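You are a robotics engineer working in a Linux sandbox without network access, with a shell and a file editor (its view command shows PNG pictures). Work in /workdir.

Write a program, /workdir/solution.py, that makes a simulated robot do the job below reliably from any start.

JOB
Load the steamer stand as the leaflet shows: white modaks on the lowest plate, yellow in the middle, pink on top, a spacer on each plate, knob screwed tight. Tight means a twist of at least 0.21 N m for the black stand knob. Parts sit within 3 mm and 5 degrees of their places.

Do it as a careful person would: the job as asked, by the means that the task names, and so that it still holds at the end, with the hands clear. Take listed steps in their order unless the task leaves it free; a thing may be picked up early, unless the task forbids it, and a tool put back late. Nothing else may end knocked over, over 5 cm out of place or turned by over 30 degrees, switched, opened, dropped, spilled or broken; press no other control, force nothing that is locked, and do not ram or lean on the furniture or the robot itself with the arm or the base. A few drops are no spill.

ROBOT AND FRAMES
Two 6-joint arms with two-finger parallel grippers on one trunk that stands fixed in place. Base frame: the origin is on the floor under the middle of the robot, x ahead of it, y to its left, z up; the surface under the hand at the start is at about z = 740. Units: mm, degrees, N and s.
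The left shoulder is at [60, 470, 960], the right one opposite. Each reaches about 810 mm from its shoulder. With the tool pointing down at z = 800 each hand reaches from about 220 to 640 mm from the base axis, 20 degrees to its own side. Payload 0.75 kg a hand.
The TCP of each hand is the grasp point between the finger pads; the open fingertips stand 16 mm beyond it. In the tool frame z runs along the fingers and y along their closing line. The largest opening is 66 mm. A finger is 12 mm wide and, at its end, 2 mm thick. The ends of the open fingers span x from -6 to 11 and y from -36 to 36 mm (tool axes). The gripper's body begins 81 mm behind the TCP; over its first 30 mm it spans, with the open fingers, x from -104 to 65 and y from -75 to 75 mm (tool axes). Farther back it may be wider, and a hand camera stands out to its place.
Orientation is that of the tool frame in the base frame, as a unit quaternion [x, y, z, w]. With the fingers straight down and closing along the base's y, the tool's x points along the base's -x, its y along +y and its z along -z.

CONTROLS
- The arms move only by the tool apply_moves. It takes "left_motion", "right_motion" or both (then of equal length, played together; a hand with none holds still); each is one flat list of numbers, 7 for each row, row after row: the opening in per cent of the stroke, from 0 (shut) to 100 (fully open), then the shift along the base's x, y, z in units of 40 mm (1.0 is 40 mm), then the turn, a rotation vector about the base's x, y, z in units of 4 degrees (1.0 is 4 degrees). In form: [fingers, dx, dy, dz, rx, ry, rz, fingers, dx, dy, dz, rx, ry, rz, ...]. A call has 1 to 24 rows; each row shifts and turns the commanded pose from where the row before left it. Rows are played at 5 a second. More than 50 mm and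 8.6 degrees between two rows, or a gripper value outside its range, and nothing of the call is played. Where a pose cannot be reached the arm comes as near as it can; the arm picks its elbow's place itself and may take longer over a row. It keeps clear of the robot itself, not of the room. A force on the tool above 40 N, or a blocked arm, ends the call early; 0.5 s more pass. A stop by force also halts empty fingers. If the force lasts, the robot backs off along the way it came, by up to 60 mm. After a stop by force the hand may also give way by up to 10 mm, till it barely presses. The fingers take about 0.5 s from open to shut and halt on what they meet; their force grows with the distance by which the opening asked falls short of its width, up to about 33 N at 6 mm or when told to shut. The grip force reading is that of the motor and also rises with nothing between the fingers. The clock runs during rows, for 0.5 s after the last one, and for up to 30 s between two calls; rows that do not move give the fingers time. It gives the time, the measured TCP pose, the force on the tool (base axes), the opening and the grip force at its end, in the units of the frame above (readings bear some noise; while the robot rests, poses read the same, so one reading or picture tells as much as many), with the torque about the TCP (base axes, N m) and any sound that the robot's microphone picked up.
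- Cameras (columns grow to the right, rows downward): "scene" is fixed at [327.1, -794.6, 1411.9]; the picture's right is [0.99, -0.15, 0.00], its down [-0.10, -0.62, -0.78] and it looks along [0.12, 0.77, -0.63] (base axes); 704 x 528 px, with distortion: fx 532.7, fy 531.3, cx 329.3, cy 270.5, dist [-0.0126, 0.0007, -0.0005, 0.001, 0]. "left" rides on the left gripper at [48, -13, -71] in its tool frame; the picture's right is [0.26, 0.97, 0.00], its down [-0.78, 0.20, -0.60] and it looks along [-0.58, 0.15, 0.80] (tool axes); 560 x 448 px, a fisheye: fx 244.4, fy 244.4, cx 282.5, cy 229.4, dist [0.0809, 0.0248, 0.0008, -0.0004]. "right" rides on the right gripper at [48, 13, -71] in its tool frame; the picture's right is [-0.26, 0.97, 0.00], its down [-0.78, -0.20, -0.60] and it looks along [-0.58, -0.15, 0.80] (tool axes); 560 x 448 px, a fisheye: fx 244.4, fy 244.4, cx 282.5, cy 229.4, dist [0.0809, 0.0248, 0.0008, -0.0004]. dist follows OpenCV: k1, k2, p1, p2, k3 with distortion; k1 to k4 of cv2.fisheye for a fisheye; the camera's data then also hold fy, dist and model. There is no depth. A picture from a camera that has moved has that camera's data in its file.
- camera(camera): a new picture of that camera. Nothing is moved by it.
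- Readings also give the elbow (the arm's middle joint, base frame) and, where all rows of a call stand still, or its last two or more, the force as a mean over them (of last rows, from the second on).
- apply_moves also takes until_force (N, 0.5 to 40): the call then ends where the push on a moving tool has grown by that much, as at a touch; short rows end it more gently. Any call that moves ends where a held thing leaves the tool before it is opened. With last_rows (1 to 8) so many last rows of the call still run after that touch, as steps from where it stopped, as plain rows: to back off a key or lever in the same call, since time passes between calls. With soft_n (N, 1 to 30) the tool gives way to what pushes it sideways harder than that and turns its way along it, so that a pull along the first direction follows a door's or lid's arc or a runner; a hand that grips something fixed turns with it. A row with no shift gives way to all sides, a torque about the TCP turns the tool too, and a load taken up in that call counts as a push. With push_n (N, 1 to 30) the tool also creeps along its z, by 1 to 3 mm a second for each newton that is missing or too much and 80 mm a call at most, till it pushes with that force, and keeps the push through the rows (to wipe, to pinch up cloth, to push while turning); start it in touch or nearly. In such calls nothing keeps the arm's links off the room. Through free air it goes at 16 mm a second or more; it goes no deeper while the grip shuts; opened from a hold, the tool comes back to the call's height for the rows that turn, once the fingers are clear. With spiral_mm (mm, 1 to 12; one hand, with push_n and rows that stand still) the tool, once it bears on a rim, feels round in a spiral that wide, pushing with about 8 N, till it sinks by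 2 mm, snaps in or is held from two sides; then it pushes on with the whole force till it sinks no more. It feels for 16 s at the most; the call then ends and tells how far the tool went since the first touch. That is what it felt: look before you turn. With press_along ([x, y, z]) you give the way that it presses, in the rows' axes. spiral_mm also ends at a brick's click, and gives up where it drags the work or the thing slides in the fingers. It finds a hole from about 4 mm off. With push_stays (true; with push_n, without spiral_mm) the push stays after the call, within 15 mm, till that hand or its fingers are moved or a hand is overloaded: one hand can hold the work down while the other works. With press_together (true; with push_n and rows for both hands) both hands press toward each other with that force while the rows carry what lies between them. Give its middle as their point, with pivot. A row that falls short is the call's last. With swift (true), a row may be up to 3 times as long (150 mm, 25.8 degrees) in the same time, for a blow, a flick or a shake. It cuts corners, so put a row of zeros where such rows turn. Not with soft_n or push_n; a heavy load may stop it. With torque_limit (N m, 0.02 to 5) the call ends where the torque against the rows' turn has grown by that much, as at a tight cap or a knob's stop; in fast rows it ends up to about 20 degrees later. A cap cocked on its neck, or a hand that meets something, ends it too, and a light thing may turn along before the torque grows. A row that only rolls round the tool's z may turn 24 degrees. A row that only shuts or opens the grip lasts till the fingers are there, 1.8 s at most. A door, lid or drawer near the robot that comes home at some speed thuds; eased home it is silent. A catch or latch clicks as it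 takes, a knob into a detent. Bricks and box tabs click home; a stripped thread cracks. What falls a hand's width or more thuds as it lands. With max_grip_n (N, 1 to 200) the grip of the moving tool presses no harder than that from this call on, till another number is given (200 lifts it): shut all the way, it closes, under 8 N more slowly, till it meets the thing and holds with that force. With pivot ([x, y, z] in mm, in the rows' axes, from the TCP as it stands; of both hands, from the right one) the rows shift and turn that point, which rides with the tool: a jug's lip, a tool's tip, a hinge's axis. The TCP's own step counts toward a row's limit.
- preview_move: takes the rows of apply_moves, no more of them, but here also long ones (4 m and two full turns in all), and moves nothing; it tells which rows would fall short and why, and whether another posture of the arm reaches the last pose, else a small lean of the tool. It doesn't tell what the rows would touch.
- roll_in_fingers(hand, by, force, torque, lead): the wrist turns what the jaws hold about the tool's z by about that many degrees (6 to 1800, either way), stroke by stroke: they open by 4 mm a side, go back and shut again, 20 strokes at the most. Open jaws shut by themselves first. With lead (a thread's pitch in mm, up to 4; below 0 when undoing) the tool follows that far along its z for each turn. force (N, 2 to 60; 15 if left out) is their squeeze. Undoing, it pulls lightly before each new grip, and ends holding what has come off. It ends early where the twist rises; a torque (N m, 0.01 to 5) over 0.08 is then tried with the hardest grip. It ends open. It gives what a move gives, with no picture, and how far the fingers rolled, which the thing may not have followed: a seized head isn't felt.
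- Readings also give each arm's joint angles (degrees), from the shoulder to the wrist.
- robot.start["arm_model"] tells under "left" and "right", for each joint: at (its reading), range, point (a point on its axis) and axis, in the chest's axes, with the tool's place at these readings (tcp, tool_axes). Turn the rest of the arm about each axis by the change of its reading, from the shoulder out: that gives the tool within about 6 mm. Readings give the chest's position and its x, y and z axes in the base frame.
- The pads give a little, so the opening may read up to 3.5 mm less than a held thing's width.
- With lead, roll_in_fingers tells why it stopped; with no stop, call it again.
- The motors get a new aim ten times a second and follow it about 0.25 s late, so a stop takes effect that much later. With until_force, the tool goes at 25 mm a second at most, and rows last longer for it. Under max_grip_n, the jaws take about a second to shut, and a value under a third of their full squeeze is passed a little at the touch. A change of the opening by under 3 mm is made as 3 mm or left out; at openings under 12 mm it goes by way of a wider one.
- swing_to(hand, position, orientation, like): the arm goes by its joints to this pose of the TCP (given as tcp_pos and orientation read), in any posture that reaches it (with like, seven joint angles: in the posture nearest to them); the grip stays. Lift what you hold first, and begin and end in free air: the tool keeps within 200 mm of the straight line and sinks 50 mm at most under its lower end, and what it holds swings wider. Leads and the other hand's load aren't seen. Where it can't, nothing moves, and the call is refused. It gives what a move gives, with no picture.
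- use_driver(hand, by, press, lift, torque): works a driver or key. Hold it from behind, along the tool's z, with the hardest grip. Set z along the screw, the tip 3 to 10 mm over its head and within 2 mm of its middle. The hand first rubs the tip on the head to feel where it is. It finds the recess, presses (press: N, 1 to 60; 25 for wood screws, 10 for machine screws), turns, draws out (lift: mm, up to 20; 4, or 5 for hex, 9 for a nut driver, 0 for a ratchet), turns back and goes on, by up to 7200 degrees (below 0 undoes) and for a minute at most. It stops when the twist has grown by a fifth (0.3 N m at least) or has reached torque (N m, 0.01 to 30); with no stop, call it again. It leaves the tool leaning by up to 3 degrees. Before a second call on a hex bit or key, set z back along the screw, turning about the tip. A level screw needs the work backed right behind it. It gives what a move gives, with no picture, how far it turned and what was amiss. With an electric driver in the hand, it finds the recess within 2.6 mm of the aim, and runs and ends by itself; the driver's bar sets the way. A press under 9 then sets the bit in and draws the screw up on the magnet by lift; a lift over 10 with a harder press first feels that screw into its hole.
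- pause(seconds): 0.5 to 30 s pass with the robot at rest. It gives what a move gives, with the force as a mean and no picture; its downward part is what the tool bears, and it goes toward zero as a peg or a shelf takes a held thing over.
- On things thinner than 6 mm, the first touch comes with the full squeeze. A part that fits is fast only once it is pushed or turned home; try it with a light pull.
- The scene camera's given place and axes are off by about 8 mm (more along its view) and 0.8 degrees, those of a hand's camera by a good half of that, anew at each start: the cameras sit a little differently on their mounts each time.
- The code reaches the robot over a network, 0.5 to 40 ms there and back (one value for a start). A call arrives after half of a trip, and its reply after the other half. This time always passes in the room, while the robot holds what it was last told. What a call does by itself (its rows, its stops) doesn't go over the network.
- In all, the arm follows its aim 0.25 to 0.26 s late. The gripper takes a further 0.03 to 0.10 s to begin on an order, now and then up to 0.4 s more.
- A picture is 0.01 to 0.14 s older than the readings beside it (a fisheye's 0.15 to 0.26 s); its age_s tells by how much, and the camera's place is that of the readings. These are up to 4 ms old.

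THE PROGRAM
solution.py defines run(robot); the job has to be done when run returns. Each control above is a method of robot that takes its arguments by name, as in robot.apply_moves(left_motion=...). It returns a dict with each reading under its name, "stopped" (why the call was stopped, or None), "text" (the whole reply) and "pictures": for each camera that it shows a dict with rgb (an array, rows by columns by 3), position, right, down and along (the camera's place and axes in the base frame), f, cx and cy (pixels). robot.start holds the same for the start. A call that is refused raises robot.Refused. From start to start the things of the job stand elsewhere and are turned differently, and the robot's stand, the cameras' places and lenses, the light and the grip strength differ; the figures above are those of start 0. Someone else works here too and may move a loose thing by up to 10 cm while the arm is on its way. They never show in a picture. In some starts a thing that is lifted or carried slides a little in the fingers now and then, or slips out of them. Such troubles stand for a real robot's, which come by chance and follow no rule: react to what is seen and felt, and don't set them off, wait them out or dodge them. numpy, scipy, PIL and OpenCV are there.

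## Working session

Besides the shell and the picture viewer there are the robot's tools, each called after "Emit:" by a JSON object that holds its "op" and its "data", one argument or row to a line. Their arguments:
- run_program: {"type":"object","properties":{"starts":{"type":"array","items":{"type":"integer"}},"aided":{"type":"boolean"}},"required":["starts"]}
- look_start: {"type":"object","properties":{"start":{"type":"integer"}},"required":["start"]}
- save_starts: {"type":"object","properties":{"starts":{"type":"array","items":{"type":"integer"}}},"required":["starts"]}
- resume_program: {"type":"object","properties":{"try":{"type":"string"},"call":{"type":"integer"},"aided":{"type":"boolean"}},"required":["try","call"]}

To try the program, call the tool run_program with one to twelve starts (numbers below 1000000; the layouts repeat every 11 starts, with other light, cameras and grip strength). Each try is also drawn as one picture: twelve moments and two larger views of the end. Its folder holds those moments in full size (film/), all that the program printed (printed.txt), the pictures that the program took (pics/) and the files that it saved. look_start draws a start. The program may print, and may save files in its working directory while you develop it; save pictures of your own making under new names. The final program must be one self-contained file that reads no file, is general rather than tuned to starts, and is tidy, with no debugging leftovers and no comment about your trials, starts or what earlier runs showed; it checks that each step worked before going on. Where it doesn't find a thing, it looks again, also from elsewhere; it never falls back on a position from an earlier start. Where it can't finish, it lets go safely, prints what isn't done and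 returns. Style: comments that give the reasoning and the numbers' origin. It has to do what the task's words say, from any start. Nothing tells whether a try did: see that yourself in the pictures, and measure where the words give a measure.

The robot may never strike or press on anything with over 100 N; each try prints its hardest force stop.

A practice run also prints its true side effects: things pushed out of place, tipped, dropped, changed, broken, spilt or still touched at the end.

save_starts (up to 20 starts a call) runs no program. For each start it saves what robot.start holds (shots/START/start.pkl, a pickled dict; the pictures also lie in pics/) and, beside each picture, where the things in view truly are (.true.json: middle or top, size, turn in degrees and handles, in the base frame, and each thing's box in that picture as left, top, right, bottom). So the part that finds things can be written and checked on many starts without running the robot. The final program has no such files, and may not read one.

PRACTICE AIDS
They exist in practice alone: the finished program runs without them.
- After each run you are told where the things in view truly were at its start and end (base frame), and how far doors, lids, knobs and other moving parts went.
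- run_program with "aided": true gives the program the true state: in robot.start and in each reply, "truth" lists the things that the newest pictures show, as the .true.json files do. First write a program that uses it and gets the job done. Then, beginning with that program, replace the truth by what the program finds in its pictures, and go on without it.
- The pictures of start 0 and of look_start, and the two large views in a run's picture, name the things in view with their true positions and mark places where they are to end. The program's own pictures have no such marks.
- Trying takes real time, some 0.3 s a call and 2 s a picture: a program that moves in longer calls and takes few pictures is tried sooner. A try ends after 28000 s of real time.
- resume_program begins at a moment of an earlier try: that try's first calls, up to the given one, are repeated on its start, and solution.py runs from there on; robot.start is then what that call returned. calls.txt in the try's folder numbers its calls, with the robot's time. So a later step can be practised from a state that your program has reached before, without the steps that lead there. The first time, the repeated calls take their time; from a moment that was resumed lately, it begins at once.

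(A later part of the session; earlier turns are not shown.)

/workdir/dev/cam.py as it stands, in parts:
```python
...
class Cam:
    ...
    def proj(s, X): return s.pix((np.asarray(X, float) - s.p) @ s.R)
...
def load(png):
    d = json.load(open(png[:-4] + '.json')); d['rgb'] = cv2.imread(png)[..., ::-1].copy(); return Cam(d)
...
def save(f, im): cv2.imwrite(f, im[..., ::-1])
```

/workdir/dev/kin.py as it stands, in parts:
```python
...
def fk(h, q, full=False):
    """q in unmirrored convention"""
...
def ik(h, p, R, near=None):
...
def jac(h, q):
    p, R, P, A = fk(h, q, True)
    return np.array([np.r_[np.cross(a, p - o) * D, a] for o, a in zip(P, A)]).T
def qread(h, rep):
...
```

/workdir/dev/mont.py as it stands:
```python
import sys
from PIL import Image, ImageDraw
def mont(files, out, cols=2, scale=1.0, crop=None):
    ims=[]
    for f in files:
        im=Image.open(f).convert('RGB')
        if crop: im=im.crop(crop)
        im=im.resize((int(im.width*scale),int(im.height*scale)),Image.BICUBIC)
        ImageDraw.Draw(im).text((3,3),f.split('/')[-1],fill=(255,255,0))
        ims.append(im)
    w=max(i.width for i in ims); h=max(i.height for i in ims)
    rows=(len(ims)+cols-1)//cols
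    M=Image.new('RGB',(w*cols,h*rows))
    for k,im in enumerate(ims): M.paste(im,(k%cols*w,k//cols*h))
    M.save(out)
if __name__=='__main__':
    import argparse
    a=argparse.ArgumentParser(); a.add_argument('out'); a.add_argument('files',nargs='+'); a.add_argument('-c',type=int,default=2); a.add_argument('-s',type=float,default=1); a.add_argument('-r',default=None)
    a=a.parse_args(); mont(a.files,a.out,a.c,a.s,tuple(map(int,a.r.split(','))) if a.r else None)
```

View /workdir/start0/pics/000_scene.png

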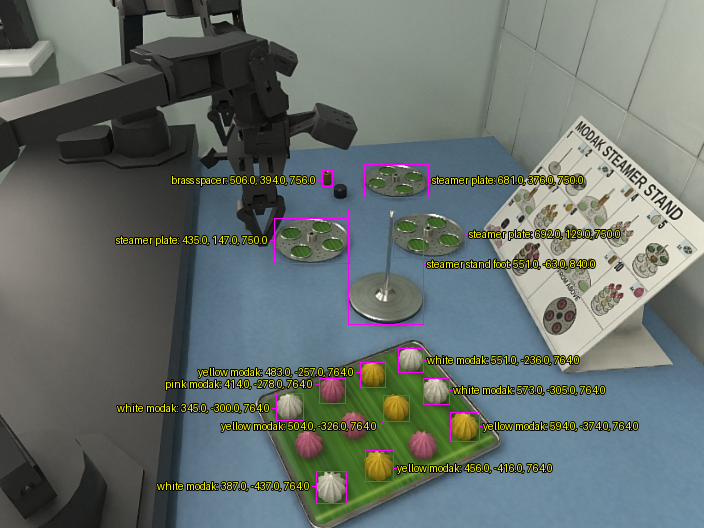

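```bash
cd /workdir/dev; cat > sag1.py <<'E'
import pickle, numpy as np
from kin import *
np.set_printoptions(precision=2, suppress=True, linewidth=200)
def basis(h,q):
    p,R,P,A=fk(h,q,True); e,w=P[2],P[3]
    pts=[(P[0]+(e-P[0]),1),(w,2),(p,5),(p+R[:,0]*100,5)]
    B=np.zeros((6,4))
    for i,(c,last) in enumerate(pts):
        for k in range(6): B[k,i]=np.cross((c-P[k])/1000,[0,0,-1])@A[k] if k<=last else 0
    return B
for s in (8,6):
    log=pickle.load(open(f'../runs/007_start{s}/log.pkl','rb'))
    for h in ('left','right'):
        L=[l for l in log if l[0]=='move' and l[1]==h]
        rows=[]; prev=None
        for _,_,p,R,rep in L:
            q=qread(h,rep); c=ik(h,p,R,q)
            if c is None or rep['stopped']: prev=q; continue
            if prev is not None: rows.append((q,c-q,q-prev,rep[h+'_contact_force']))
            prev=q
        print(s,h,len(rows))
        for q,e,d,F in rows[:44] if s==8 and h=='left' else []: print(q,e,np.clip(d,-9,9),F)
E
python3 sag1.py
```

```text
8 left 70
[-18.09  28.25  71.12   7.67  62.32   0.82] [-0.28 -1.9  -1.23 -0.05  0.28  0.15] [-0.03 -6.43 -9.   -2.33  9.    3.53] [0.7, 0.3, -4.3]
[-35.43  39.19  76.66   1.81  29.22  -2.31] [ 0.1  -0.55 -0.1  -0.47 -0.43  0.25] [-9.    9.    5.54 -5.86 -9.   -3.12] [1.2, -1.1, 3.4]
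[-35.4   33.67  66.66   1.16  46.71  -1.82] [ 0.07 -2.12 -0.94 -0.28  0.01  0.33] [ 0.03 -5.53 -9.   -0.65  9.    0.49] [-0.5, -0.6, -4.5]
[-58.16  37.94  79.94   0.98  47.77  -3.21] [ 0.31 -0.66  0.14 -0.03 -0.34 -0.03] [-9.    4.27  9.   -0.18  1.07 -1.39] [0.4, -1.3, 2.7]
[-61.69  32.95  76.15   4.21  61.63 -18.74] [-0.05 -1.9  -0.82  0.09 -0.03 -0.43] [-3.53 -4.99 -3.79  3.22  9.   -9.  ] [-0.1, 1.1, -3.7]
[-60.35  47.02  59.13   3.72  69.47 -28.82] [ 0.26 -0.56 -0.91 -0.26 -0.13 -0.59] [ 1.34  9.   -9.   -0.48  7.84 -9.  ] [-6.1, 11.0, 0.9]
[-56.8   50.01  54.67  -0.65  68.6  -33.39] [ 0.   -0.69 -0.77 -0.33 -0.28 -0.19] [ 3.55  2.99 -4.46 -4.37 -0.87 -4.57] [-6.6, 11.3, 1.5]
[-55.58  52.01  55.81   3.93  73.45 -29.02] [ 0.29 -0.69  0.09  0.09 -0.13  0.44] [1.21 2.   1.14 4.58 4.85 4.37] [0.2, -0.6, 2.3]
[-56.61  51.55  54.6   -0.63  68.62 -33.24] [-0.18 -2.24 -0.7  -0.35 -0.3  -0.35] [-1.03 -0.45 -1.21 -4.57 -4.83 -4.22] [0.1, 0.1, -4.4]
[-57.92  49.68  52.42  -5.97  63.98 -38.02] [-0.37 -2.36 -0.52 -0.01 -0.66 -0.56] [-1.31 -1.87 -2.18 -5.33 -4.64 -4.79] [1.2, -0.4, -4.0]
[-57.08  50.04  54.2   -1.03  68.56 -33.93] [ 0.29 -0.72 -0.3   0.04 -0.24  0.35] [0.84 0.36 1.78 4.94 4.59 4.1 ] [-5.5, 7.2, 0.9]
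[-55.49  49.6   55.77  -5.99  73.48 -38.02] [ 0.2  -2.29  0.13  0.01 -0.16 -0.56] [ 1.59 -0.44  1.57 -4.97  4.92 -4.1 ] [8.1, -12.5, -2.6]
[-56.58  49.74  54.79  -0.98  68.54 -33.82] [-0.22 -0.42 -0.89 -0.   -0.22  0.24] [-1.08  0.14 -0.98  5.02 -4.94  4.2 ] [-5.4, 7.9, 1.6]
[-58.08  52.19  52.17   3.79  64.29 -28.88] [-0.22 -0.87 -0.28  0.23 -0.97  0.3 ] [-1.5   2.45 -2.61  4.76 -4.25  4.94] [-6.6, 10.8, 1.3]
[-57.2   51.34  54.36  -0.77  68.38 -33.28] [ 0.41 -2.02 -0.46 -0.21 -0.06 -0.3 ] [ 0.88 -0.86  2.18 -4.56  4.09 -4.4 ] [4.6, -6.9, -2.8]
[-59.3   54.27  39.55   0.57  90.25 -19.2 ] [-0.18 -0.71 -0.68  0.11 -0.19  0.28] [-2.1   2.93 -9.    1.34  9.    9.  ] [-8.1, 14.0, -0.6]
[-31.64  61.22  35.66  -7.21  62.49 -15.02] [-0.04 -0.89  0.   -0.35 -0.43  0.4 ] [ 9.    1.14  9.   -7.83 -9.    4.  ] [0.0, -0.1, 1.9]
[-14.81  51.8   38.16  -0.37  91.38  10.18] [-0.3  -2.26 -0.16  0.16 -0.05  0.19] [ 9.   -9.    9.    6.32  9.    9.  ] [17.9, -5.1, 1.0]
[-14.24  50.2   42.77   0.55  93.25  15.81] [ 0.2  -2.22 -0.27 -0.09  0.27  0.24] [ 0.57 -1.6   4.62  0.92  1.86  5.63] [17.2, -5.0, -0.5]
[-12.54  46.49  65.21  -1.72  65.14  19.18] [ 0.36 -2.27  0.1  -0.46 -0.45  0.44] [ 1.7  -3.71  9.   -2.27 -9.    3.36] [13.8, -3.3, -2.5]
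[-12.5   41.09  46.24  -1.77  89.64  19.01] [ 0.31 -1.79 -1.12 -0.2   0.14 -0.32] [ 0.05 -5.4  -9.   -0.05  9.   -0.16] [-1.2, 0.3, -3.3]
[-27.    42.5   60.17 -14.14  60.51  39.48] [ 0.06 -0.63 -0.23 -0.29 -0.18  0.44] [-9.    1.42  9.   -9.   -9.    9.  ] [2.2, -1.2, 3.5]
[-29.67  37.86  73.38 -15.66  42.6   29.87] [-0.15 -2.16 -0.16  0.02 -0.36 -0.69] [-2.68 -4.64  9.   -1.53 -9.   -9.  ] [8.2, -3.3, -2.4]
[-30.82  34.83  86.12 -14.7   29.64  24.59] [-0.16 -2.02 -0.05 -0.44 -0.39 -0.08] [-1.15 -3.03  9.    0.96 -9.   -5.28] [10.4, -5.1, -2.8]
[-29.77  35.36  88.13 -10.23  34.32  29.39] [ 0.29 -0.55 -0.06  0.09 -0.07  0.12] [1.04 0.53 2.01 4.47 4.68 4.8 ] [0.1, -1.5, 1.9]
[-30.69  34.8   87.25 -14.79  29.1   24.71] [-0.29 -1.98 -1.18 -0.35  0.15 -0.2 ] [-0.91 -0.56 -0.88 -4.56 -5.21 -4.68] [1.0, -0.5, -4.0]
[-32.11  32.79  84.73 -20.11  24.78  19.98] [-0.37 -1.98 -0.67 -0.04 -0.53 -0.46] [-1.42 -2.   -2.51 -5.31 -4.32 -4.74] [4.1, -0.8, -3.3]
[-31.21  33.39  86.35 -15.41  29.31  24.72] [ 0.23 -0.58 -0.28  0.27 -0.06 -0.21] [0.9  0.59 1.61 4.69 4.53 4.75] [-2.2, 0.5, 1.5]
[-29.72  32.79  88.21 -20.11  34.1   19.82] [ 0.24 -1.98 -0.15 -0.03  0.14 -0.31] [ 1.49 -0.6   1.87 -4.69  4.79 -4.9 ] [8.0, -5.4, -3.6]
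[-30.64  33.52  86.69 -15.2   29.82  24.28] [-0.34 -0.71 -0.62  0.06 -0.58  0.23] [-0.92  0.73 -1.52  4.91 -4.28  4.46] [-8.1, 5.4, 1.7]
[-32.05  35.48  84.77 -10.81  24.73  29.9 ] [-0.43 -0.67 -0.7   0.67 -0.49 -0.39] [-1.41  1.96 -1.92  4.39 -5.09  5.62] [-7.2, 4.2, 2.0]
[-31.4   34.92  85.91 -14.51  29.67  24.  ] [ 0.42 -2.11  0.16 -0.63 -0.42  0.52] [ 0.65 -0.57  1.14 -3.7   4.94 -5.9 ] [5.2, -4.3, -3.5]
[-31.25  27.01  76.66 -10.03  47.11  18.28] [ 0.27 -2.08 -0.98 -0.   -0.02 -0.18] [ 0.15 -7.91 -9.    4.47  9.   -5.72] [0.7, -0.4, -5.0]
[-52.13  27.    91.9  -12.02  44.56  32.39] [ 0.09 -0.6  -0.23  0.2  -0.04 -0.09] [-9.   -0.01  9.   -1.99 -2.55  9.  ] [0.8, -2.3, 1.7]
[-51.62  20.18  91.97 -10.01  55.08  32.9 ] [ 0.27 -1.67 -0.52  0.13  0.16  0.19] [ 0.51 -6.82  0.07  2.01  9.    0.5 ] [3.7, -5.8, -3.0]
[-52.9   42.49  72.71 -10.92  52.11  35.81] [-0.37 -0.61 -0.93 -0.01 -0.14  0.32] [-1.28  9.   -9.   -0.9  -2.97  2.91] [-7.0, 7.6, 2.4]
[-61.73  42.5   72.99   9.75  51.87  54.21] [-0.02 -1.26 -0.03  0.04 -0.24  0.51] [-8.83  0.    0.28  9.   -0.24  9.  ] [2.9, -5.0, 1.5]
[-54.69  32.74  78.47  -1.62  66.59  21.42] [ 0.07 -1.96 -0.06 -0.03  0.14 -0.45] [ 7.04 -9.    5.48 -9.    9.   -9.  ] [6.5, -9.2, -1.6]
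[-51.65  33.26  79.52  -8.15  54.19 101.88] [ 0.28 -0.58 -0.21 -0.19 -0.14  0.32] [ 3.04  0.51  1.05 -6.53 -9.    9.  ] [-1.3, 0.6, 1.0]
[-47.97  28.97  87.91  -1.11  46.6   96.09] [ 0.09 -1.88 -0.2   0.14  0.04 -0.42] [ 3.68 -4.28  8.38  7.04 -7.58 -5.8 ] [5.2, -5.6, -2.5]
[-42.98  27.91  88.37 -11.2   54.2   82.45] [ 0.05 -1.83 -0.24 -0.01  0.05 -0.78] [ 4.98 -1.06  0.46 -9.    7.6  -9.  ] [4.4, -4.6, -2.2]
[-41.77  28.52  90.23  -6.15  59.23  86.3 ] [ 0.34 -0.44 -0.1  -0.06  0.01  0.37] [1.21 0.61 1.86 5.05 5.04 3.85] [-1.1, -0.4, 2.4]
[-42.69  27.84  89.14 -10.94  54.4   81.98] [-0.24 -1.75 -1.01 -0.27 -0.15 -0.31] [-0.92 -0.68 -1.09 -4.79 -4.84 -4.32] [1.0, -0.1, -4.7]
[-44.14  25.75  87.02 -16.05  49.44  77.02] [-0.29 -1.67 -0.9  -0.16 -0.19 -0.34] [-1.45 -2.09 -2.12 -5.11 -4.95 -4.96] [2.6, -0.5, -3.6]
8 right 57
6 left 65
6 right 57
```

```bash
cd /workdir; cat dev/e3.py; head -c 2500 runs/005_start0/printed.txt; echo; tail -n 30 runs/007_start8/printed.txt; ls runs/004_start0 runs/005_start0
```

```text
def run(robot):
    h = 'left'; j = J(robot, h); rng = np.random.default_rng(1)
    def pause(t=.5): j.add(robot.pause(seconds=t), 'pause')
    P = np.array((400, 100, 860.)); R = tool_R(-50, 20)
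    j.swing(P, R)
    def top(d, n, hold=0): j.toq(ik(h, P + d, R, j.q), n=n, hold=hold, tag='n%d' % n)
    for n in (1, 4, 12):
        for d in ((0, 0, 20), (0, 0, 0), (20, 0, 0), (0, 0, 0)):
            top(np.array(d, float), n)
            pause(); pause(); pause(2)
    for k in range(6): top(np.zeros(3), 1)
    for k in range(12): top(np.array([0, 0, -1. * k]), 1)
    for k in range(12): top(np.array([.77 * k, .64 * k, -11.]), 1)
    for k in range(12): top(np.array([.77 * 11 + .64 * k, .64 * 11 - .77 * k, -11.]), 2)
    pickle.dump(j.rec, open('fr.pkl', 'wb'))

[array([392., -23., 750.]), array([647.,  86., 750.]), array([653., 331., 750.])]
shut right cmd [ 623.88 -113.72  920.  ] pos [622.9, -116.0, 907.4] F [-3.4, -1.2, 0.5] open 7.6 28.9 []
up right cmd [ 623.88 -113.72  980.  ] pos [614.8, -120.7, 922.1] F [-5.2, -3.4, -14.2] open 7.6 29.1 []
  stopped stopped in row 3 (right hand): the force on the tool passed its limit at 40 N (the readings are from after the stop); the commanded pose is now the measured one
over right cmd [ 533.88 -113.72  980.  ] pos [608.8, -123.4, 907.2] F [-10.1, -5.2, -4.1] open 7.6 29.0 [('stops so far', '1, the hardest at 40 N'), ('stopped in row 3 (right hand)', 'the force on the tool passed its limit at 40 N (the readings are from after the stop); the commanded pose is now the measured one')]
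down right cmd [ 533.88 -113.72  922.  ] pos [621.6, -116.5, 906.3] F [-7.1, -3.9, 24.6] open 4.7 28.4 [('stops so far', '1, the hardest at 40 N')]
every row is in reach
runs/004_start0:
calls.txt
film
film.png
fr.pkl
pics
printed.txt
solution.py

runs/005_start0:
calls.txt
film
film.png
fr.pkl
pics
printed.txt
solution.py
```

```bash
cd /workdir/dev; cat > sag2.py <<'E'
import pickle, numpy as np
from kin import *
np.set_printoptions(precision=2, suppress=True, linewidth=200)
rec=pickle.load(open('../runs/005_start0/fr.pkl','rb'))
h='left'
for tag,c,rep in rec[33:]:
    q=qread(h,rep); print(tag.ljust(6),'cmd',c,'e',c-q,'q',q,'p',rep['left_tcp_pos'],rep['clock'])
E
python3 sag2.py
```

```text
n12    cmd [-47.01  22.94  96.03  -1.55  41.06   3.98] e [-0.21 -1.75 -1.1  -0.16  0.07  0.12] q [-46.8   24.69  97.13  -1.4   41.     3.86] p [395.4, 108.2, 858.6] 49.0
pause  cmd [-47.01  22.94  96.03  -1.55  41.06   3.98] e [-0.21 -1.73 -1.07 -0.15  0.06  0.12] q [-46.81  24.68  97.1   -1.4   41.01   3.86] p [395.5, 108.0, 859.0] 50.0
pause  cmd [-47.01  22.94  96.03  -1.55  41.06   3.98] e [-0.19 -1.73 -1.04 -0.14 -0.02  0.12] q [-46.82  24.67  97.07  -1.41  41.08   3.86] p [395.3, 107.9, 859.1] 51.0
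pause  cmd [-47.01  22.94  96.03  -1.55  41.06   3.98] e [-0.2  -1.69 -0.93 -0.13 -0.03  0.12] q [-46.81  24.63  96.96  -1.42  41.1    3.86] p [395.8, 107.5, 860.2] 53.5
n12    cmd [-47.01  24.85  97.25  -1.66  37.93   4.12] e [-0.17 -0.51  0.06 -0.31 -0.26  0.35] q [-46.85  25.36  97.19  -1.35  38.19   3.77] p [400.6, 102.4, 855.5] 56.4
pause  cmd [-47.01  24.85  97.25  -1.66  37.93   4.12] e [-0.16 -0.57  0.08 -0.32 -0.28  0.35] q [-46.85  25.43  97.17  -1.34  38.21   3.77] p [400.4, 102.5, 855.2] 57.4
pause  cmd [-47.01  24.85  97.25  -1.66  37.93   4.12] e [-0.15 -0.57  0.02 -0.35 -0.25  0.31] q [-46.87  25.42  97.23  -1.31  38.19   3.81] p [400.2, 102.6, 855.0] 58.4
pause  cmd [-47.01  24.85  97.25  -1.66  37.93   4.12] e [-0.14 -0.59 -0.03 -0.33 -0.27  0.32] q [-46.87  25.44  97.28  -1.33  38.2    3.8 ] p [399.9, 102.8, 854.4] 60.9
n12    cmd [-45.14  27.08  93.41  -2.6   39.6    6.57] e [ 0.43 -0.56 -0.78 -0.4  -0.15  0.69] q [-45.57  27.65  94.19  -2.2   39.75   5.89] p [413.6, 102.3, 850.2] 63.9
pause  cmd [-45.14  27.08  93.41  -2.6   39.6    6.57] e [ 0.4  -0.6  -0.73 -0.39 -0.16  0.67] q [-45.54  27.68  94.14  -2.22  39.76   5.9 ] p [413.8, 102.3, 850.3] 64.8
pause  cmd [-45.14  27.08  93.41  -2.6   39.6    6.57] e [ 0.38 -0.61 -0.68 -0.36 -0.18  0.69] q [-45.52  27.7   94.09  -2.24  39.78   5.88] p [414.0, 102.2, 850.4] 65.8
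pause  cmd [-45.14  27.08  93.41  -2.6   39.6    6.57] e [ 0.36 -0.65 -0.63 -0.38 -0.17  0.69] q [-45.5   27.73  94.04  -2.22  39.77   5.88] p [414.3, 102.2, 850.3] 68.3
n12    cmd [-47.01  24.85  97.25  -1.66  37.93   4.12] e [-0.42 -1.89 -0.09 -0.09 -0.15 -0.15] q [-46.6   26.74  97.35  -1.57  38.09   4.27] p [399.7, 106.1, 842.9] 71.3
pause  cmd [-47.01  24.85  97.25  -1.66  37.93   4.12] e [-0.33 -1.89 -0.13 -0.17 -0.09  0.03] q [-46.68  26.74  97.38  -1.49  38.02   4.08] p [399.2, 105.7, 842.8] 72.3
pause  cmd [-47.01  24.85  97.25  -1.66  37.93   4.12] e [-0.32 -1.88 -0.13 -0.17 -0.1   0.03] q [-46.69  26.73  97.38  -1.49  38.03   4.08] p [399.1, 105.7, 842.9] 73.3
pause  cmd [-47.01  24.85  97.25  -1.66  37.93   4.12] e [-0.31 -1.84 -0.18 -0.16 -0.08  0.04] q [-46.71  26.69  97.44  -1.5   38.01   4.08] p [398.8, 105.7, 843.0] 75.8
n1     cmd [-47.01  24.85  97.25  -1.66  37.93   4.12] e [-0.3  -1.83 -0.19 -0.16 -0.07  0.01] q [-46.72  26.68  97.45  -1.5   38.     4.11] p [398.7, 105.7, 843.1] 76.5
n1     cmd [-47.01  24.85  97.25  -1.66  37.93   4.12] e [-0.3  -1.77 -0.25 -0.16 -0.05  0.01] q [-46.72  26.62  97.5   -1.5   37.98   4.11] p [398.7, 105.7, 843.1] 77.2
n1     cmd [-47.01  24.85  97.25  -1.66  37.93   4.12] e [-0.29 -1.76 -0.26 -0.15 -0.05  0.01] q [-46.73  26.62  97.51  -1.51  37.99   4.11] p [398.5, 105.7, 843.1] 77.9
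n1     cmd [-47.01  24.85  97.25  -1.66  37.93   4.12] e [-0.29 -1.76 -0.26 -0.15 -0.05  0.01] q [-46.73  26.62  97.51  -1.51  37.99   4.11] p [398.5, 105.7, 843.1] 78.6
n1     cmd [-47.01  24.85  97.25  -1.66  37.93   4.12] e [-0.25 -1.73 -0.28 -0.18 -0.06  0.03] q [-46.76  26.58  97.54  -1.48  37.99   4.09] p [398.4, 105.7, 843.2] 79.3
n1     cmd [-47.01  24.85  97.25  -1.66  37.93   4.12] e [-0.24 -1.72 -0.32 -0.19 -0.03  0.03] q [-46.78  26.57  97.57  -1.47  37.96   4.08] p [398.3, 105.7, 843.2] 80.0
n1     cmd [-47.01  24.85  97.25  -1.66  37.93   4.12] e [-0.27 -1.63 -0.39 -0.15 -0.01  0.02] q [-46.75  26.48  97.64  -1.51  37.94   4.1 ] p [398.3, 105.7, 843.3] 80.8
n1     cmd [-47.01  24.95  97.31  -1.67  37.78   4.12] e [-0.26 -1.52 -0.36 -0.15 -0.09  0.03] q [-46.76  26.47  97.66  -1.52  37.87   4.1 ] p [398.3, 105.5, 843.4] 81.5
n1     cmd [-47.01  25.05  97.36  -1.67  37.62   4.13] e [-0.26 -1.41 -0.31 -0.17 -0.15  0.03] q [-46.76  26.47  97.67  -1.51  37.77   4.1 ] p [398.5, 105.3, 843.5] 82.2
n1     cmd [-47.01  25.15  97.42  -1.68  37.47   4.14] e [-0.25 -1.31 -0.25 -0.16 -0.27  0.14] q [-46.76  26.47  97.67  -1.52  37.74   4.  ] p [398.5, 105.2, 843.5] 82.9
n1     cmd [-47.01  25.25  97.47  -1.68  37.31   4.15] e [-0.23 -1.21 -0.18 -0.15 -0.34  0.15] q [-46.78  26.47  97.65  -1.53  37.65   3.99] p [398.7, 104.7, 843.7] 83.6
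n1     cmd [-47.01  25.36  97.52  -1.69  37.16   4.15] e [-0.23 -1.1  -0.21 -0.17 -0.3   0.16] q [-46.78  26.46  97.73  -1.52  37.46   4.  ] p [398.8, 104.6, 843.6] 84.3
n1     cmd [-47.01  25.46  97.57  -1.7   37.01   4.16] e [-0.23 -1.   -0.19 -0.16 -0.27  0.17] q [-46.79  26.46  97.76  -1.54  37.28   4.  ] p [399.0, 104.3, 843.6] 85.0
n1     cmd [-47.01  25.56  97.62  -1.7   36.85   4.17] e [-0.23 -0.9  -0.14 -0.16 -0.42  0.17] q [-46.79  26.46  97.76  -1.54  37.28   4.  ] p [399.0, 104.3, 843.6] 85.7
n1     cmd [-47.01  25.66  97.67  -1.71  36.7    4.18] e [-0.23 -0.8  -0.1  -0.18 -0.37  0.2 ] q [-46.78  26.46  97.78  -1.53  37.07   3.98] p [399.4, 103.9, 843.7] 86.5
n1     cmd [-47.01  25.77  97.72  -1.71  36.55   4.18] e [-0.19 -0.76 -0.02 -0.24 -0.41  0.2 ] q [-46.83  26.52  97.74  -1.47  36.96   3.99] p [399.6, 103.6, 843.8] 87.2
n1     cmd [-47.01  25.87  97.77  -1.72  36.4    4.19] e [-0.19 -0.65  0.01 -0.23 -0.38  0.2 ] q [-46.83  26.52  97.76  -1.49  36.78   3.99] p [399.9, 103.3, 843.9] 87.9
n1     cmd [-47.01  25.97  97.82  -1.73  36.24   4.2 ] e [-0.18 -0.54  0.03 -0.25 -0.44  0.2 ] q [-46.84  26.52  97.79  -1.47  36.68   4.  ] p [399.9, 103.2, 843.9] 88.6
n1     cmd [-47.01  25.97  97.82  -1.73  36.24   4.2 ] e [-0.18 -0.55  0.02 -0.23 -0.46  0.21] q [-46.84  26.52  97.8   -1.49  36.7    3.99] p [399.8, 103.2, 843.8] 89.3
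n1     cmd [-46.88  25.98  97.8   -1.8   36.25   4.38] e [-0.04 -0.55 -0.02 -0.32 -0.35  0.4 ] q [-46.84  26.53  97.82  -1.49  36.6    3.99] p [399.9, 103.1, 843.7] 90.0
n1     cmd [-46.75  25.99  97.79  -1.88  36.26   4.57] e [ 0.1  -0.53 -0.08 -0.37 -0.31  0.61] q [-46.85  26.53  97.87  -1.51  36.57   3.96] p [399.7, 103.1, 843.5] 90.7
n1     cmd [-46.62  26.    97.77  -1.95  36.27   4.75] e [ 0.22 -0.52 -0.11 -0.41 -0.31  0.69] q [-46.84  26.53  97.88  -1.54  36.59   4.06] p [399.6, 103.2, 843.4] 91.4
n1     cmd [-46.49  26.01  97.75  -2.03  36.29   4.94] e [ 0.35 -0.53 -0.14 -0.34 -0.27  0.55] q [-46.84  26.54  97.9   -1.69  36.55   4.39] p [399.4, 103.0, 843.2] 92.1
n1     cmd [-46.35  26.02  97.73  -2.11  36.3    5.12] e [ 0.36 -0.49 -0.22 -0.37 -0.18  0.55] q [-46.72  26.51  97.95  -1.73  36.47   4.57] p [400.1, 103.6, 843.1] 92.8
n1     cmd [-46.22  26.03  97.72  -2.18  36.31   5.31] e [ 0.44 -0.51 -0.21 -0.36 -0.17  0.7 ] q [-46.67  26.55  97.93  -1.82  36.48   4.61] p [400.2, 103.7, 843.0] 93.6
n1     cmd [-46.09  26.05  97.7   -2.26  36.32   5.49] e [ 0.49 -0.52 -0.22 -0.45 -0.34  0.79] q [-46.58  26.57  97.92  -1.81  36.67   4.7 ] p [400.5, 104.6, 842.6] 94.3
n1     cmd [-45.96  26.06  97.68  -2.33  36.34   5.68] e [ 0.52 -0.5  -0.26 -0.44 -0.34  0.79] q [-46.48  26.56  97.93  -1.89  36.68   4.89] p [401.0, 105.3, 842.6] 95.0
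n1     cmd [-45.83  26.07  97.66  -2.41  36.35   5.86] e [ 0.38 -0.66 -0.27 -0.41 -0.28  0.7 ] q [-46.2   26.73  97.92  -2.    36.63   5.15] p [402.4, 107.1, 841.5] 95.7
n1     cmd [-45.7   26.08  97.63  -2.48  36.36   6.04] e [ 0.38 -0.73 -0.23 -0.37 -0.35  0.64] q [-46.08  26.81  97.87  -2.11  36.71   5.4 ] p [402.9, 107.6, 841.1] 96.4
n1     cmd [-45.57  26.09  97.61  -2.56  36.38   6.23] e [ 0.28 -0.68 -0.31 -0.36 -0.22  0.52] q [-45.84  26.77  97.93  -2.2   36.6    5.71] p [404.4, 108.8, 841.0] 97.1
n2     cmd [-45.57  26.09  97.61  -2.56  36.38   6.23] e [ 0.26 -0.68 -0.31 -0.33 -0.22  0.56] q [-45.83  26.78  97.92  -2.22  36.59   5.67] p [404.5, 108.8, 841.0] 98.0
n2     cmd [-45.58  26.25  97.34  -2.54  36.49   6.2 ] e [ 0.25 -0.75 -0.51 -0.33 -0.21  0.54] q [-45.83  27.    97.85  -2.21  36.7    5.67] p [404.1, 109.2, 839.7] 99.0
n2     cmd [-45.59  26.41  97.07  -2.53  36.61   6.18] e [ 0.24 -0.61 -0.77 -0.32 -0.07  0.51] q [-45.83  27.01  97.84  -2.21  36.68   5.67] p [404.2, 109.1, 839.5] 99.9
n2     cmd [-45.6   26.56  96.79  -2.52  36.72   6.16] e [ 0.18 -0.76 -0.47 -0.31 -0.27  0.48] q [-45.78  27.32  97.27  -2.2   36.99   5.68] p [405.9, 108.0, 839.5] 100.8
n2     cmd [-45.61  26.72  96.52  -2.5   36.84   6.13] e [ 0.19 -0.7  -0.43 -0.29 -0.35  0.46] q [-45.79  27.42  96.95  -2.21  37.19   5.67] p [406.6, 107.0, 839.9] 101.7
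n2     cmd [-45.62  26.88  96.25  -2.49  36.96   6.11] e [ 0.18 -0.55 -0.69 -0.28 -0.23  0.44] q [-45.8   27.42  96.93  -2.21  37.18   5.67] p [406.7, 106.8, 840.0] 102.6
n2     cmd [-45.63  27.03  95.97  -2.48  37.08   6.09] e [ 0.14 -0.45 -0.88 -0.24 -0.15  0.4 ] q [-45.77  27.48  96.85  -2.24  37.22   5.69] p [406.8, 106.8, 840.0] 103.5
n2     cmd [-45.64  27.19  95.69  -2.47  37.19   6.06] e [ 0.16 -0.47 -1.02 -0.28 -0.04  0.36] q [-45.8   27.66  96.71  -2.19  37.23   5.7 ] p [407.1, 106.6, 839.4] 104.4
n2     cmd [-45.65  27.35  95.42  -2.45  37.31   6.04] e [ 0.13 -0.66 -0.85 -0.25  0.02  0.37] q [-45.78  28.01  96.26  -2.2   37.29   5.67] p [408.6, 105.2, 838.6] 105.3
n2     cmd [-45.66  27.51  95.14  -2.44  37.43   6.02] e [ 0.13 -0.55 -0.8  -0.33 -0.17  0.44] q [-45.79  28.06  95.93  -2.11  37.6    5.58] p [409.3, 104.6, 839.5] 106.2
n2     cmd [-45.67  27.67  94.86  -2.43  37.55   5.99] e [ 0.11 -0.67 -0.49 -0.31 -0.33  0.42] q [-45.79  28.33  95.35  -2.11  37.88   5.58] p [410.8, 103.0, 840.0] 107.2
n2     cmd [-45.68  27.82  94.58  -2.42  37.67   5.97] e [ 0.11 -0.62 -0.71 -0.29 -0.2   0.39] q [-45.79  28.44  95.29  -2.12  37.87   5.58] p [410.8, 102.8, 839.3] 108.1
```

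```bash
cd /workdir/dev; cat > sag3.py <<'E'
import pickle, numpy as np
from kin import *
np.set_printoptions(precision=3, suppress=True, linewidth=200)
def basis(h,q):
    p,R,P,A=fk(h,q,True); e,w=P[2],P[3]
    pts=[(e,1),(w,2),(p,5)]
    B=np.zeros((6,4))
    for i,(c,last) in enumerate(pts):
        for k in range(last+1): B[k,i]=np.cross((c-P[k])/1000,[0,0,-1])@A[k]
    for k in range(6): B[k,3]=np.cross(-R[:,0]*.1,[0,0,-1])@A[k]
    return B
rows=[]
for s in (8,6):
    log=pickle.load(open(f'../runs/007_start{s}/log.pkl','rb'))
    for h in ('left','right'):
        L=[l for l in log if l[0]=='move' and l[1]==h][:-7]
        prev=None
        for _,_,p,R,rep in L:
            q=qread(h,rep); c=ik(h,p,R,q)
            if c is None or rep['stopped'] or np.abs(c-q).max()>3: prev=q; continue
            J=jac(h,q); tau=J[:3].T@np.array(rep[h+'_contact_force'])/D/1000+J[3:].T@np.array(rep[h+'_moment'])
            if prev is not None: rows.append((s,h,q,c-q,q-prev,tau,basis(h,q)))
            prev=q
E=np.array([r[3] for r in rows]); dq=np.array([r[4] for r in rows]); T=np.array([r[5] for r in rows]); B=np.array([r[6] for r in rows])
for j in range(6):
    cols=[i for i in range(4) if np.abs(B[:,j,i]).max()>1e-6]
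    X=np.column_stack([B[:,j,cols],T[:,j]]); x=np.linalg.lstsq(X,E[:,j],rcond=None)[0]
    print(j,'with tau',cols,x,'rms',np.std(E[:,j]-X@x),'kp Nm/rad',1/x[-1]/D)
    m=(np.abs(dq[:,j])>.7)&(np.abs(dq[:,j])<6)
    X=np.column_stack([B[:,j,cols],np.sign(dq[:,j])])[m]; x=np.linalg.lstsq(X,E[m,j],rcond=None)[0]
    print('   slow',m.sum(),x,'rms',np.std(E[m,j]-X@x))
    for key in ((8,'left'),(8,'right'),(6,'left'),(6,'right')):
        k=np.array([r[:2]==key for r in rows])[m]; r=(E[m,j]-X@x)[k]; print('       ',key,'mean %.2f band+ %.2f'%(r.mean(),(r*X[k,-1]).mean()),end='')
    print()
for s in range(11):
    st=pickle.load(open(f'../shots/{s}/start.pkl','rb')); print(st['chest position'],end=' ')
E
python3 sag3.py
```

```text
0 with tau [] [-0.259] rms 0.21366237582633527 kp Nm/rad -220.96495144779453
   slow 157 [0.218] rms 0.10566447749889804
        (8, 'left') mean 0.00 band+ 0.03        (8, 'right') mean 0.01 band+ 0.00        (6, 'left') mean -0.01 band+ -0.06        (6, 'right') mean -0.02 band+ 0.03
1 with tau [0, 1, 2, 3] [ 3.633 -3.349 -0.566  0.682 -0.223] rms 0.6641077623477054 kp Nm/rad -257.29563712088213
   slow 107 [-2.177 -0.101 -1.342 -0.173  0.699] rms 0.13939304710691705
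        (8, 'left') mean -0.01 band+ -0.01        (8, 'right') mean -0.00 band+ 0.03        (6, 'left') mean 0.03 band+ -0.03        (6, 'right') mean -0.01 band+ 0.02
2 with tau [1, 2, 3] [-2.178  0.126  0.762 -0.158] rms 0.27554957026810356 kp Nm/rad -362.2496932794757
   slow 138 [-2.36   0.32   0.443  0.372] rms 0.24895962160845486
        (8, 'left') mean 0.09 band+ -0.03        (8, 'right') mean -0.06 band+ 0.08        (6, 'left') mean -0.03 band+ 0.01        (6, 'right') mean 0.00 band+ -0.07
3 with tau [2, 3] [-3.963 -0.505 -0.229] rms 0.23077700828059064 kp Nm/rad -250.4638492163102
   slow 152 [-2.789 -0.843  0.122] rms 0.19327617765770225
        (8, 'left') mean 0.01 band+ 0.01        (8, 'right') mean 0.01 band+ -0.02        (6, 'left') mean -0.07 band+ 0.02        (6, 'right') mean 0.07 band+ -0.02
4 with tau [2, 3] [-2.25  -0.647 -0.013] rms 0.2568467334707967 kp Nm/rad -4577.689486437237
   slow 141 [-2.213 -0.883  0.114] rms 0.2508164882524535
        (8, 'left') mean -0.08 band+ -0.02        (8, 'right') mean 0.05 band+ -0.02        (6, 'left') mean -0.02 band+ -0.05        (6, 'right') mean 0.05 band+ 0.08
5 with tau [3] [ 0.017 -2.509] rms 0.2497276637681828 kp Nm/rad -22.835097681244562
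   slow 135 [1.608 0.254] rms 0.2329599109893035
        (8, 'left') mean -0.03 band+ -0.01        (8, 'right') mean 0.05 band+ 0.02        (6, 'left') mean -0.00 band+ -0.02        (6, 'right') mean -0.03 band+ 0.02
[-0.1, -0.0, 959.9] [-0.1, -0.0, 959.9] [0.1, 0.0, 960.0] [0.0, 0.1, 960.0] [-0.1, 0.0, 960.0] [0.0, -0.1, 960.0] [-0.0, -0.0, 960.0] [-0.1, -0.1, 959.9] [-0.2, 0.0, 959.9] [-0.1, -0.1, 960.1] [-0.1, 0.1, 960.2] 
```

```bash
cd /workdir; python3 dev/mont.py v/m.png runs/006_start0/pics/003_scene.png runs/006_start0/pics/005_scene.png runs/006_start0/pics/007_scene.png runs/006_start0/pics/010_scene.png -c 2 -s 1; cat dev/e4.py | head -30; cat dev/geo1.py
```

```text
def run(robot):
    log = []; L = A0(robot, 'left', log); R = A0(robot, 'right', log)
    L.swing((330, 330, 1000), tool_R(-30))
    sc = robot.start['pictures']['scene']
    # gripper in front of the scene camera: tool z along the picture's right, y along the view
    c = sc['position'] + 430 * sc['along'] + 110 * sc['right'] - 30 * sc['down']
    z = sc['right'] / np.linalg.norm(sc['right']); y = sc['along'] - z * (z @ sc['along']); y /= np.linalg.norm(y)
    R0 = np.column_stack([np.cross(y, z), y, z])
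    for a in (0, 90, -90):
        try:
            R.swing(c, R0 @ rz(a)); R.cam('scene', 'grip%d' % a)
            if a == 90:
                R.g = 33; R.to(hold=3); R.cam('scene', 'grip%d_33' % a); R.g = 100; R.to(hold=3)
        except robot.Refused as e: print(e)
    R.swing((400, -330, 1000), tool_R(20))
    for g in (100, 66, 33, 0):
        R.g = L.g = g; R.to(hold=4); L.to(hold=4); R.cam(tag='f%d' % g); L.cam(tag='f%d' % g); R.show()
    R.g = L.g = 100
    # close-ups of the stand, a modak
    R.to((480, -150, 1000), tool_R(40, 20)); R.to((535, -78, 965), tool_R(40, 35)); R.cam(tag='rodtop')
    R.to((520, -90, 950), tool_R(40, 60)); R.cam(tag='rodtop2')
    R.to((490, -120, 830), tool_R(40, 45)); R.cam(tag='foot')
    R.to((515, -95, 795), tool_R(40, 45)); R.cam(tag='foot2')
    R.to((470, -140, 900), tool_R(40, 30))
    R.to((330, -330, 900), tool_R(30, 20))
    R.to((335, -305, 815), tool_R(30, 50)); R.cam(tag='modak')
    R.to((345, -300, 810), tool_R(30, 20)); R.cam(tag='modak2')
    R.to((450, -150, 980), tool_R(40, 35))
    # take the rod and move the stand
    R.to((551, -63, 960), tool_R(40, 35)); R.fine((551, -63, 905)); R.cam(tag='rod'); R.show('before')
import sys; sys.path.insert(0,'dev')
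from cam import *
from scipy.optimize import least_squares
np.set_printoptions(precision=2, suppress=True, linewidth=200)
P='runs/003_start0/pics/'
def refine(c,uv):
    g=cv2.GaussianBlur(c.rgb.astype(np.float32).mean(2),(0,0),1.0); d=cv2.GaussianBlur(g,(0,0),2.5)-g
    x,y=np.round(uv).astype(int); w=d[y-2:y+3,x-2:x+3]; j,i=np.unravel_index(w.argmax(),w.shape); x+=i-2;y+=j-2
    return np.array([x+.5*(d[y,x-1]-d[y,x+1])/(d[y,x-1]-2*d[y,x]+d[y,x+1]), y+.5*(d[y-1,x]-d[y+1,x])/(d[y-1,x]-2*d[y,x]+d[y+1,x])])
# arms: k=0 upper-left,1 upper-right,2 lower-right,3 lower-left ; idx 0..3 diag, 4,5 side (4: clockwise-before, 5: after)
A={'017_left.png':((120,0,4),{(0,0):(482,533),(0,1):(421,464),(0,2):(359,395),(0,3):(256,280),(0,4):(260,370),(0,5):(343,287),(1,0):(775,567),(1,1):(848,515),(1,2):(921,463),(1,3):(1046,378),(1,4):(963,364),(1,5):(1021,462),(2,0):(729,824),(2,1):(772,876),(2,2):(814,926),(2,3):(875,1001),(2,4):(889,947),(2,5):(812,993),(3,0):(469,796),(3,1):(414,839),(3,2):(363,880),(3,4):(350,947)}),
'020_left.png':((120,70,5),{(0,2):(350,396),(0,3):(209,290),(0,4):(236,367),(0,5):(308,304),(1,0):(813,556),(1,1):(893,526),(1,2):(980,494),(1,3):(1140,435),(1,4):(1038,417),(1,5):(1099,500),(2,0):(773,713),(2,1):(819,748),(2,2):(860,780),(2,3):(924,829),(2,4):(936,798),(2,5):(861,817),(3,0):(517,675),(3,1):(467,694),(3,4):(418,750)})}
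cams=[];obs=[]
for f,((x0,y0,k),d) in A.items():
    c=load(P+f); cams.append(c); obs.append({key:refine(c,np.array([x0+u/k-.5,y0+v/k-.5])) for key,(u,v) in d.items()})
def pt(g,k,i):
    r=[g[0],g[1],g[2],g[3],g[4],g[4]][i]; a=np.radians(45+90*k*1+[0,0,0,0,-g[5],g[5]][i]); return np.array([r*np.cos(a),-r*np.sin(a),0])
def res(x):
    g=np.r_[x[:3],70,x[3:5]]; out=[]
    for n,(c,o) in enumerate(zip(cams,obs)):
        v=x[5+6*n:11+6*n]; R=Rot.from_rotvec(v[:3]).as_matrix()
        for (k,i),uv in o.items(): out+=list(c.proj(R@pt(g,k,i)+v[3:])-uv)
    return np.array(out)
best=None
for yaw in range(0,360,45):
    r=least_squares(res,np.r_[30,41,52,61,8,[0,0,np.radians(yaw),435,147,742]*2])
    if best is None or r.cost<best.cost: best=r
print(best.x,np.sqrt(np.mean(best.fun**2)))
for n,(c,f) in enumerate(zip(cams,A)):
    v=best.x[5+6*n:11+6*n]; R=Rot.from_rotvec(v[:3]).as_matrix(); print('normal',R[:,2],np.degrees(np.arccos(R[2,2])),'yaw',np.degrees(np.arctan2(R[1,0],R[0,0])))
    # rectified picture at plate level
    xs=np.arange(-90,90,.15); G=np.stack(list(np.meshgrid(xs,-xs))+[np.zeros((len(xs),len(xs)))],-1)
    uv=c.proj(G@R.T+v[3:]).astype(np.float32); im=cv2.remap(c.rgb,uv[...,0],uv[...,1],cv2.INTER_CUBIC)
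    for t in range(-80,81,10):
        q=int((t+90)/.15); cv2.line(im,(q,594),(q,606),(255,0,0)); cv2.line(im,(594,q),(606,q),(255,0,0))
    print('camera in plate frame',(c.p-v[3:])@R)
    save(f'v/rect{n}.png',im)
```

View /workdir/v/m.png

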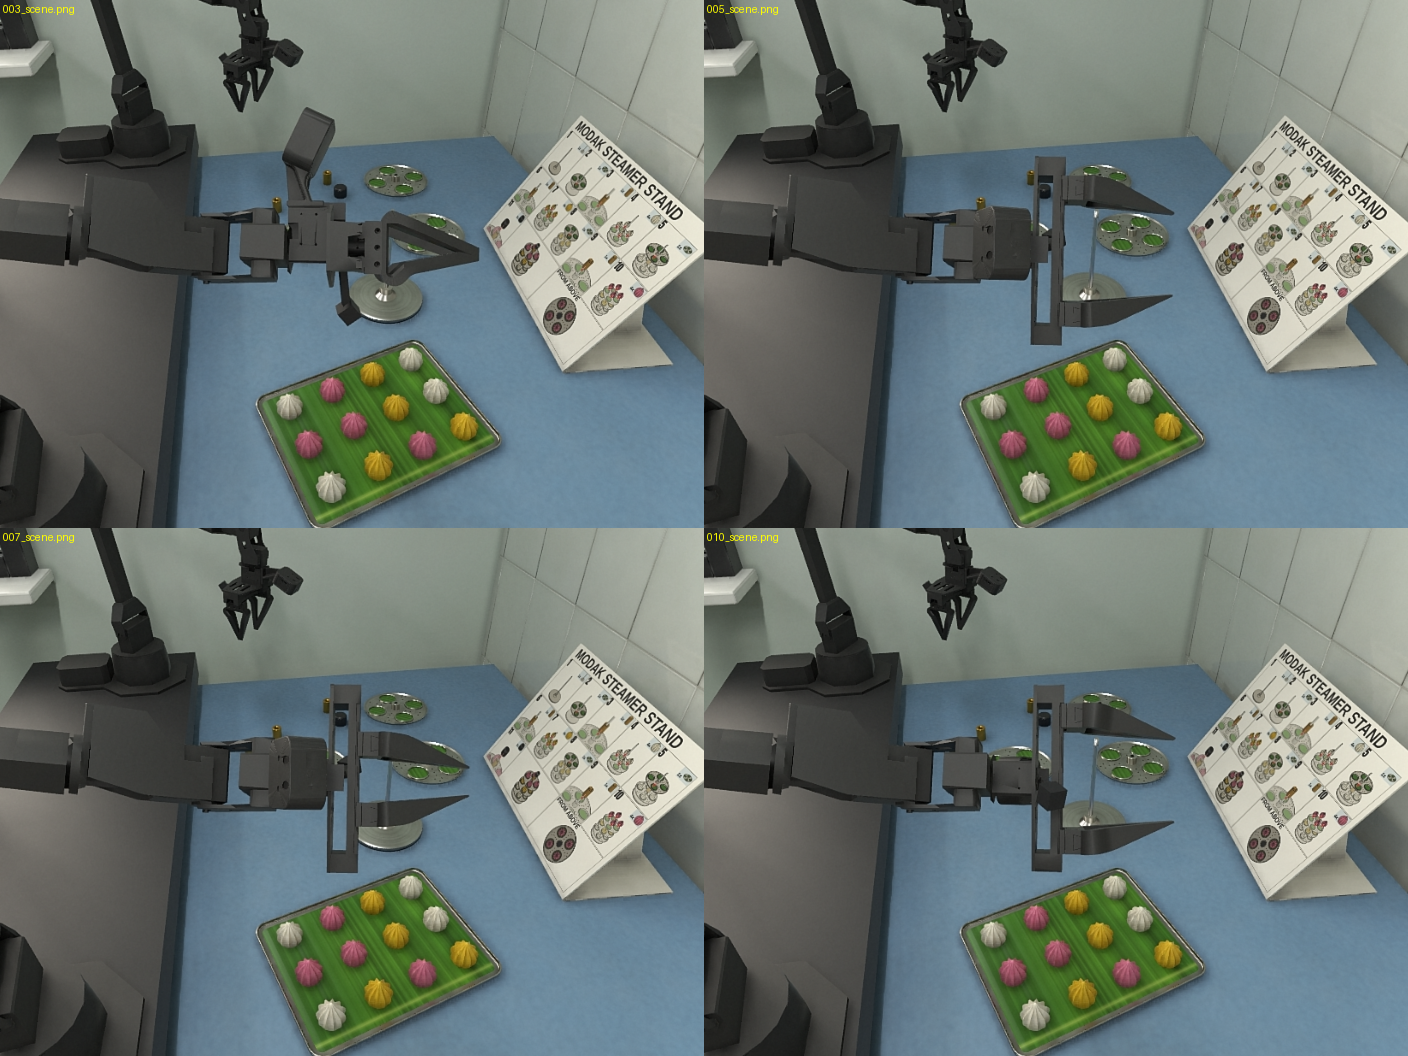

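```bash
cd /workdir/dev; cat > grip1.py <<'E'
from cam import *
import pickle
log=pickle.load(open('../runs/006_start0/log.pkl','rb'))
ims=[]
for l in log:
    if l[0]=='cam' and l[1]=='scene' and l[2] in('grip0','grip90','grip-90'):
        c=Cam(l[3]['pictures']['scene']); p=np.array(l[4]['right_tcp_pos']); R=Rot.from_quat(l[4]['right_orientation']).as_matrix()
        print(l[2],(c.p-p)@R)
        k=3.2; zs=np.arange(-260,40,1/k); us=np.arange(-125,95,1/k); Z,U=np.meshgrid(zs,us)
        P=np.stack([U,0*U,Z],-1) if l[2]=='grip0' else np.stack([0*U,U+15,Z],-1)
        uv=c.proj(P@R.T+p).astype(np.float32); im=cv2.remap(c.rgb,uv[...,0],uv[...,1],cv2.INTER_CUBIC)
        im=(255*(im/255.)**.6).astype(np.uint8)
        for z in range(-260,40,20):
            x=int((z+260)*k); cv2.line(im,(x,0),(x,im.shape[0]),(255,255,0),1); cv2.putText(im,str(z),(x+2,12),0,.4,(255,0,0))
        o=0 if l[2]=='grip0' else 15
        for u in range(-120,120,20):
            y=int((u-o+125)*k); cv2.line(im,(0,y),(im.shape[1],y),(255,255,0),1); cv2.putText(im,str(u),(2,y-2),0,.4,(255,0,0))
        ims.append(im)
save('../v/g0.png',np.hstack([ims[0],ims[2]]))
E
python3 grip1.py
```

```text
grip0 [  25.52956131 -436.48383031 -121.99166929]
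grip90 [-434.86631161  -30.70756916 -118.6293228 ]
grip-90 [ 435.86736152   22.88256817 -118.72022252]
```

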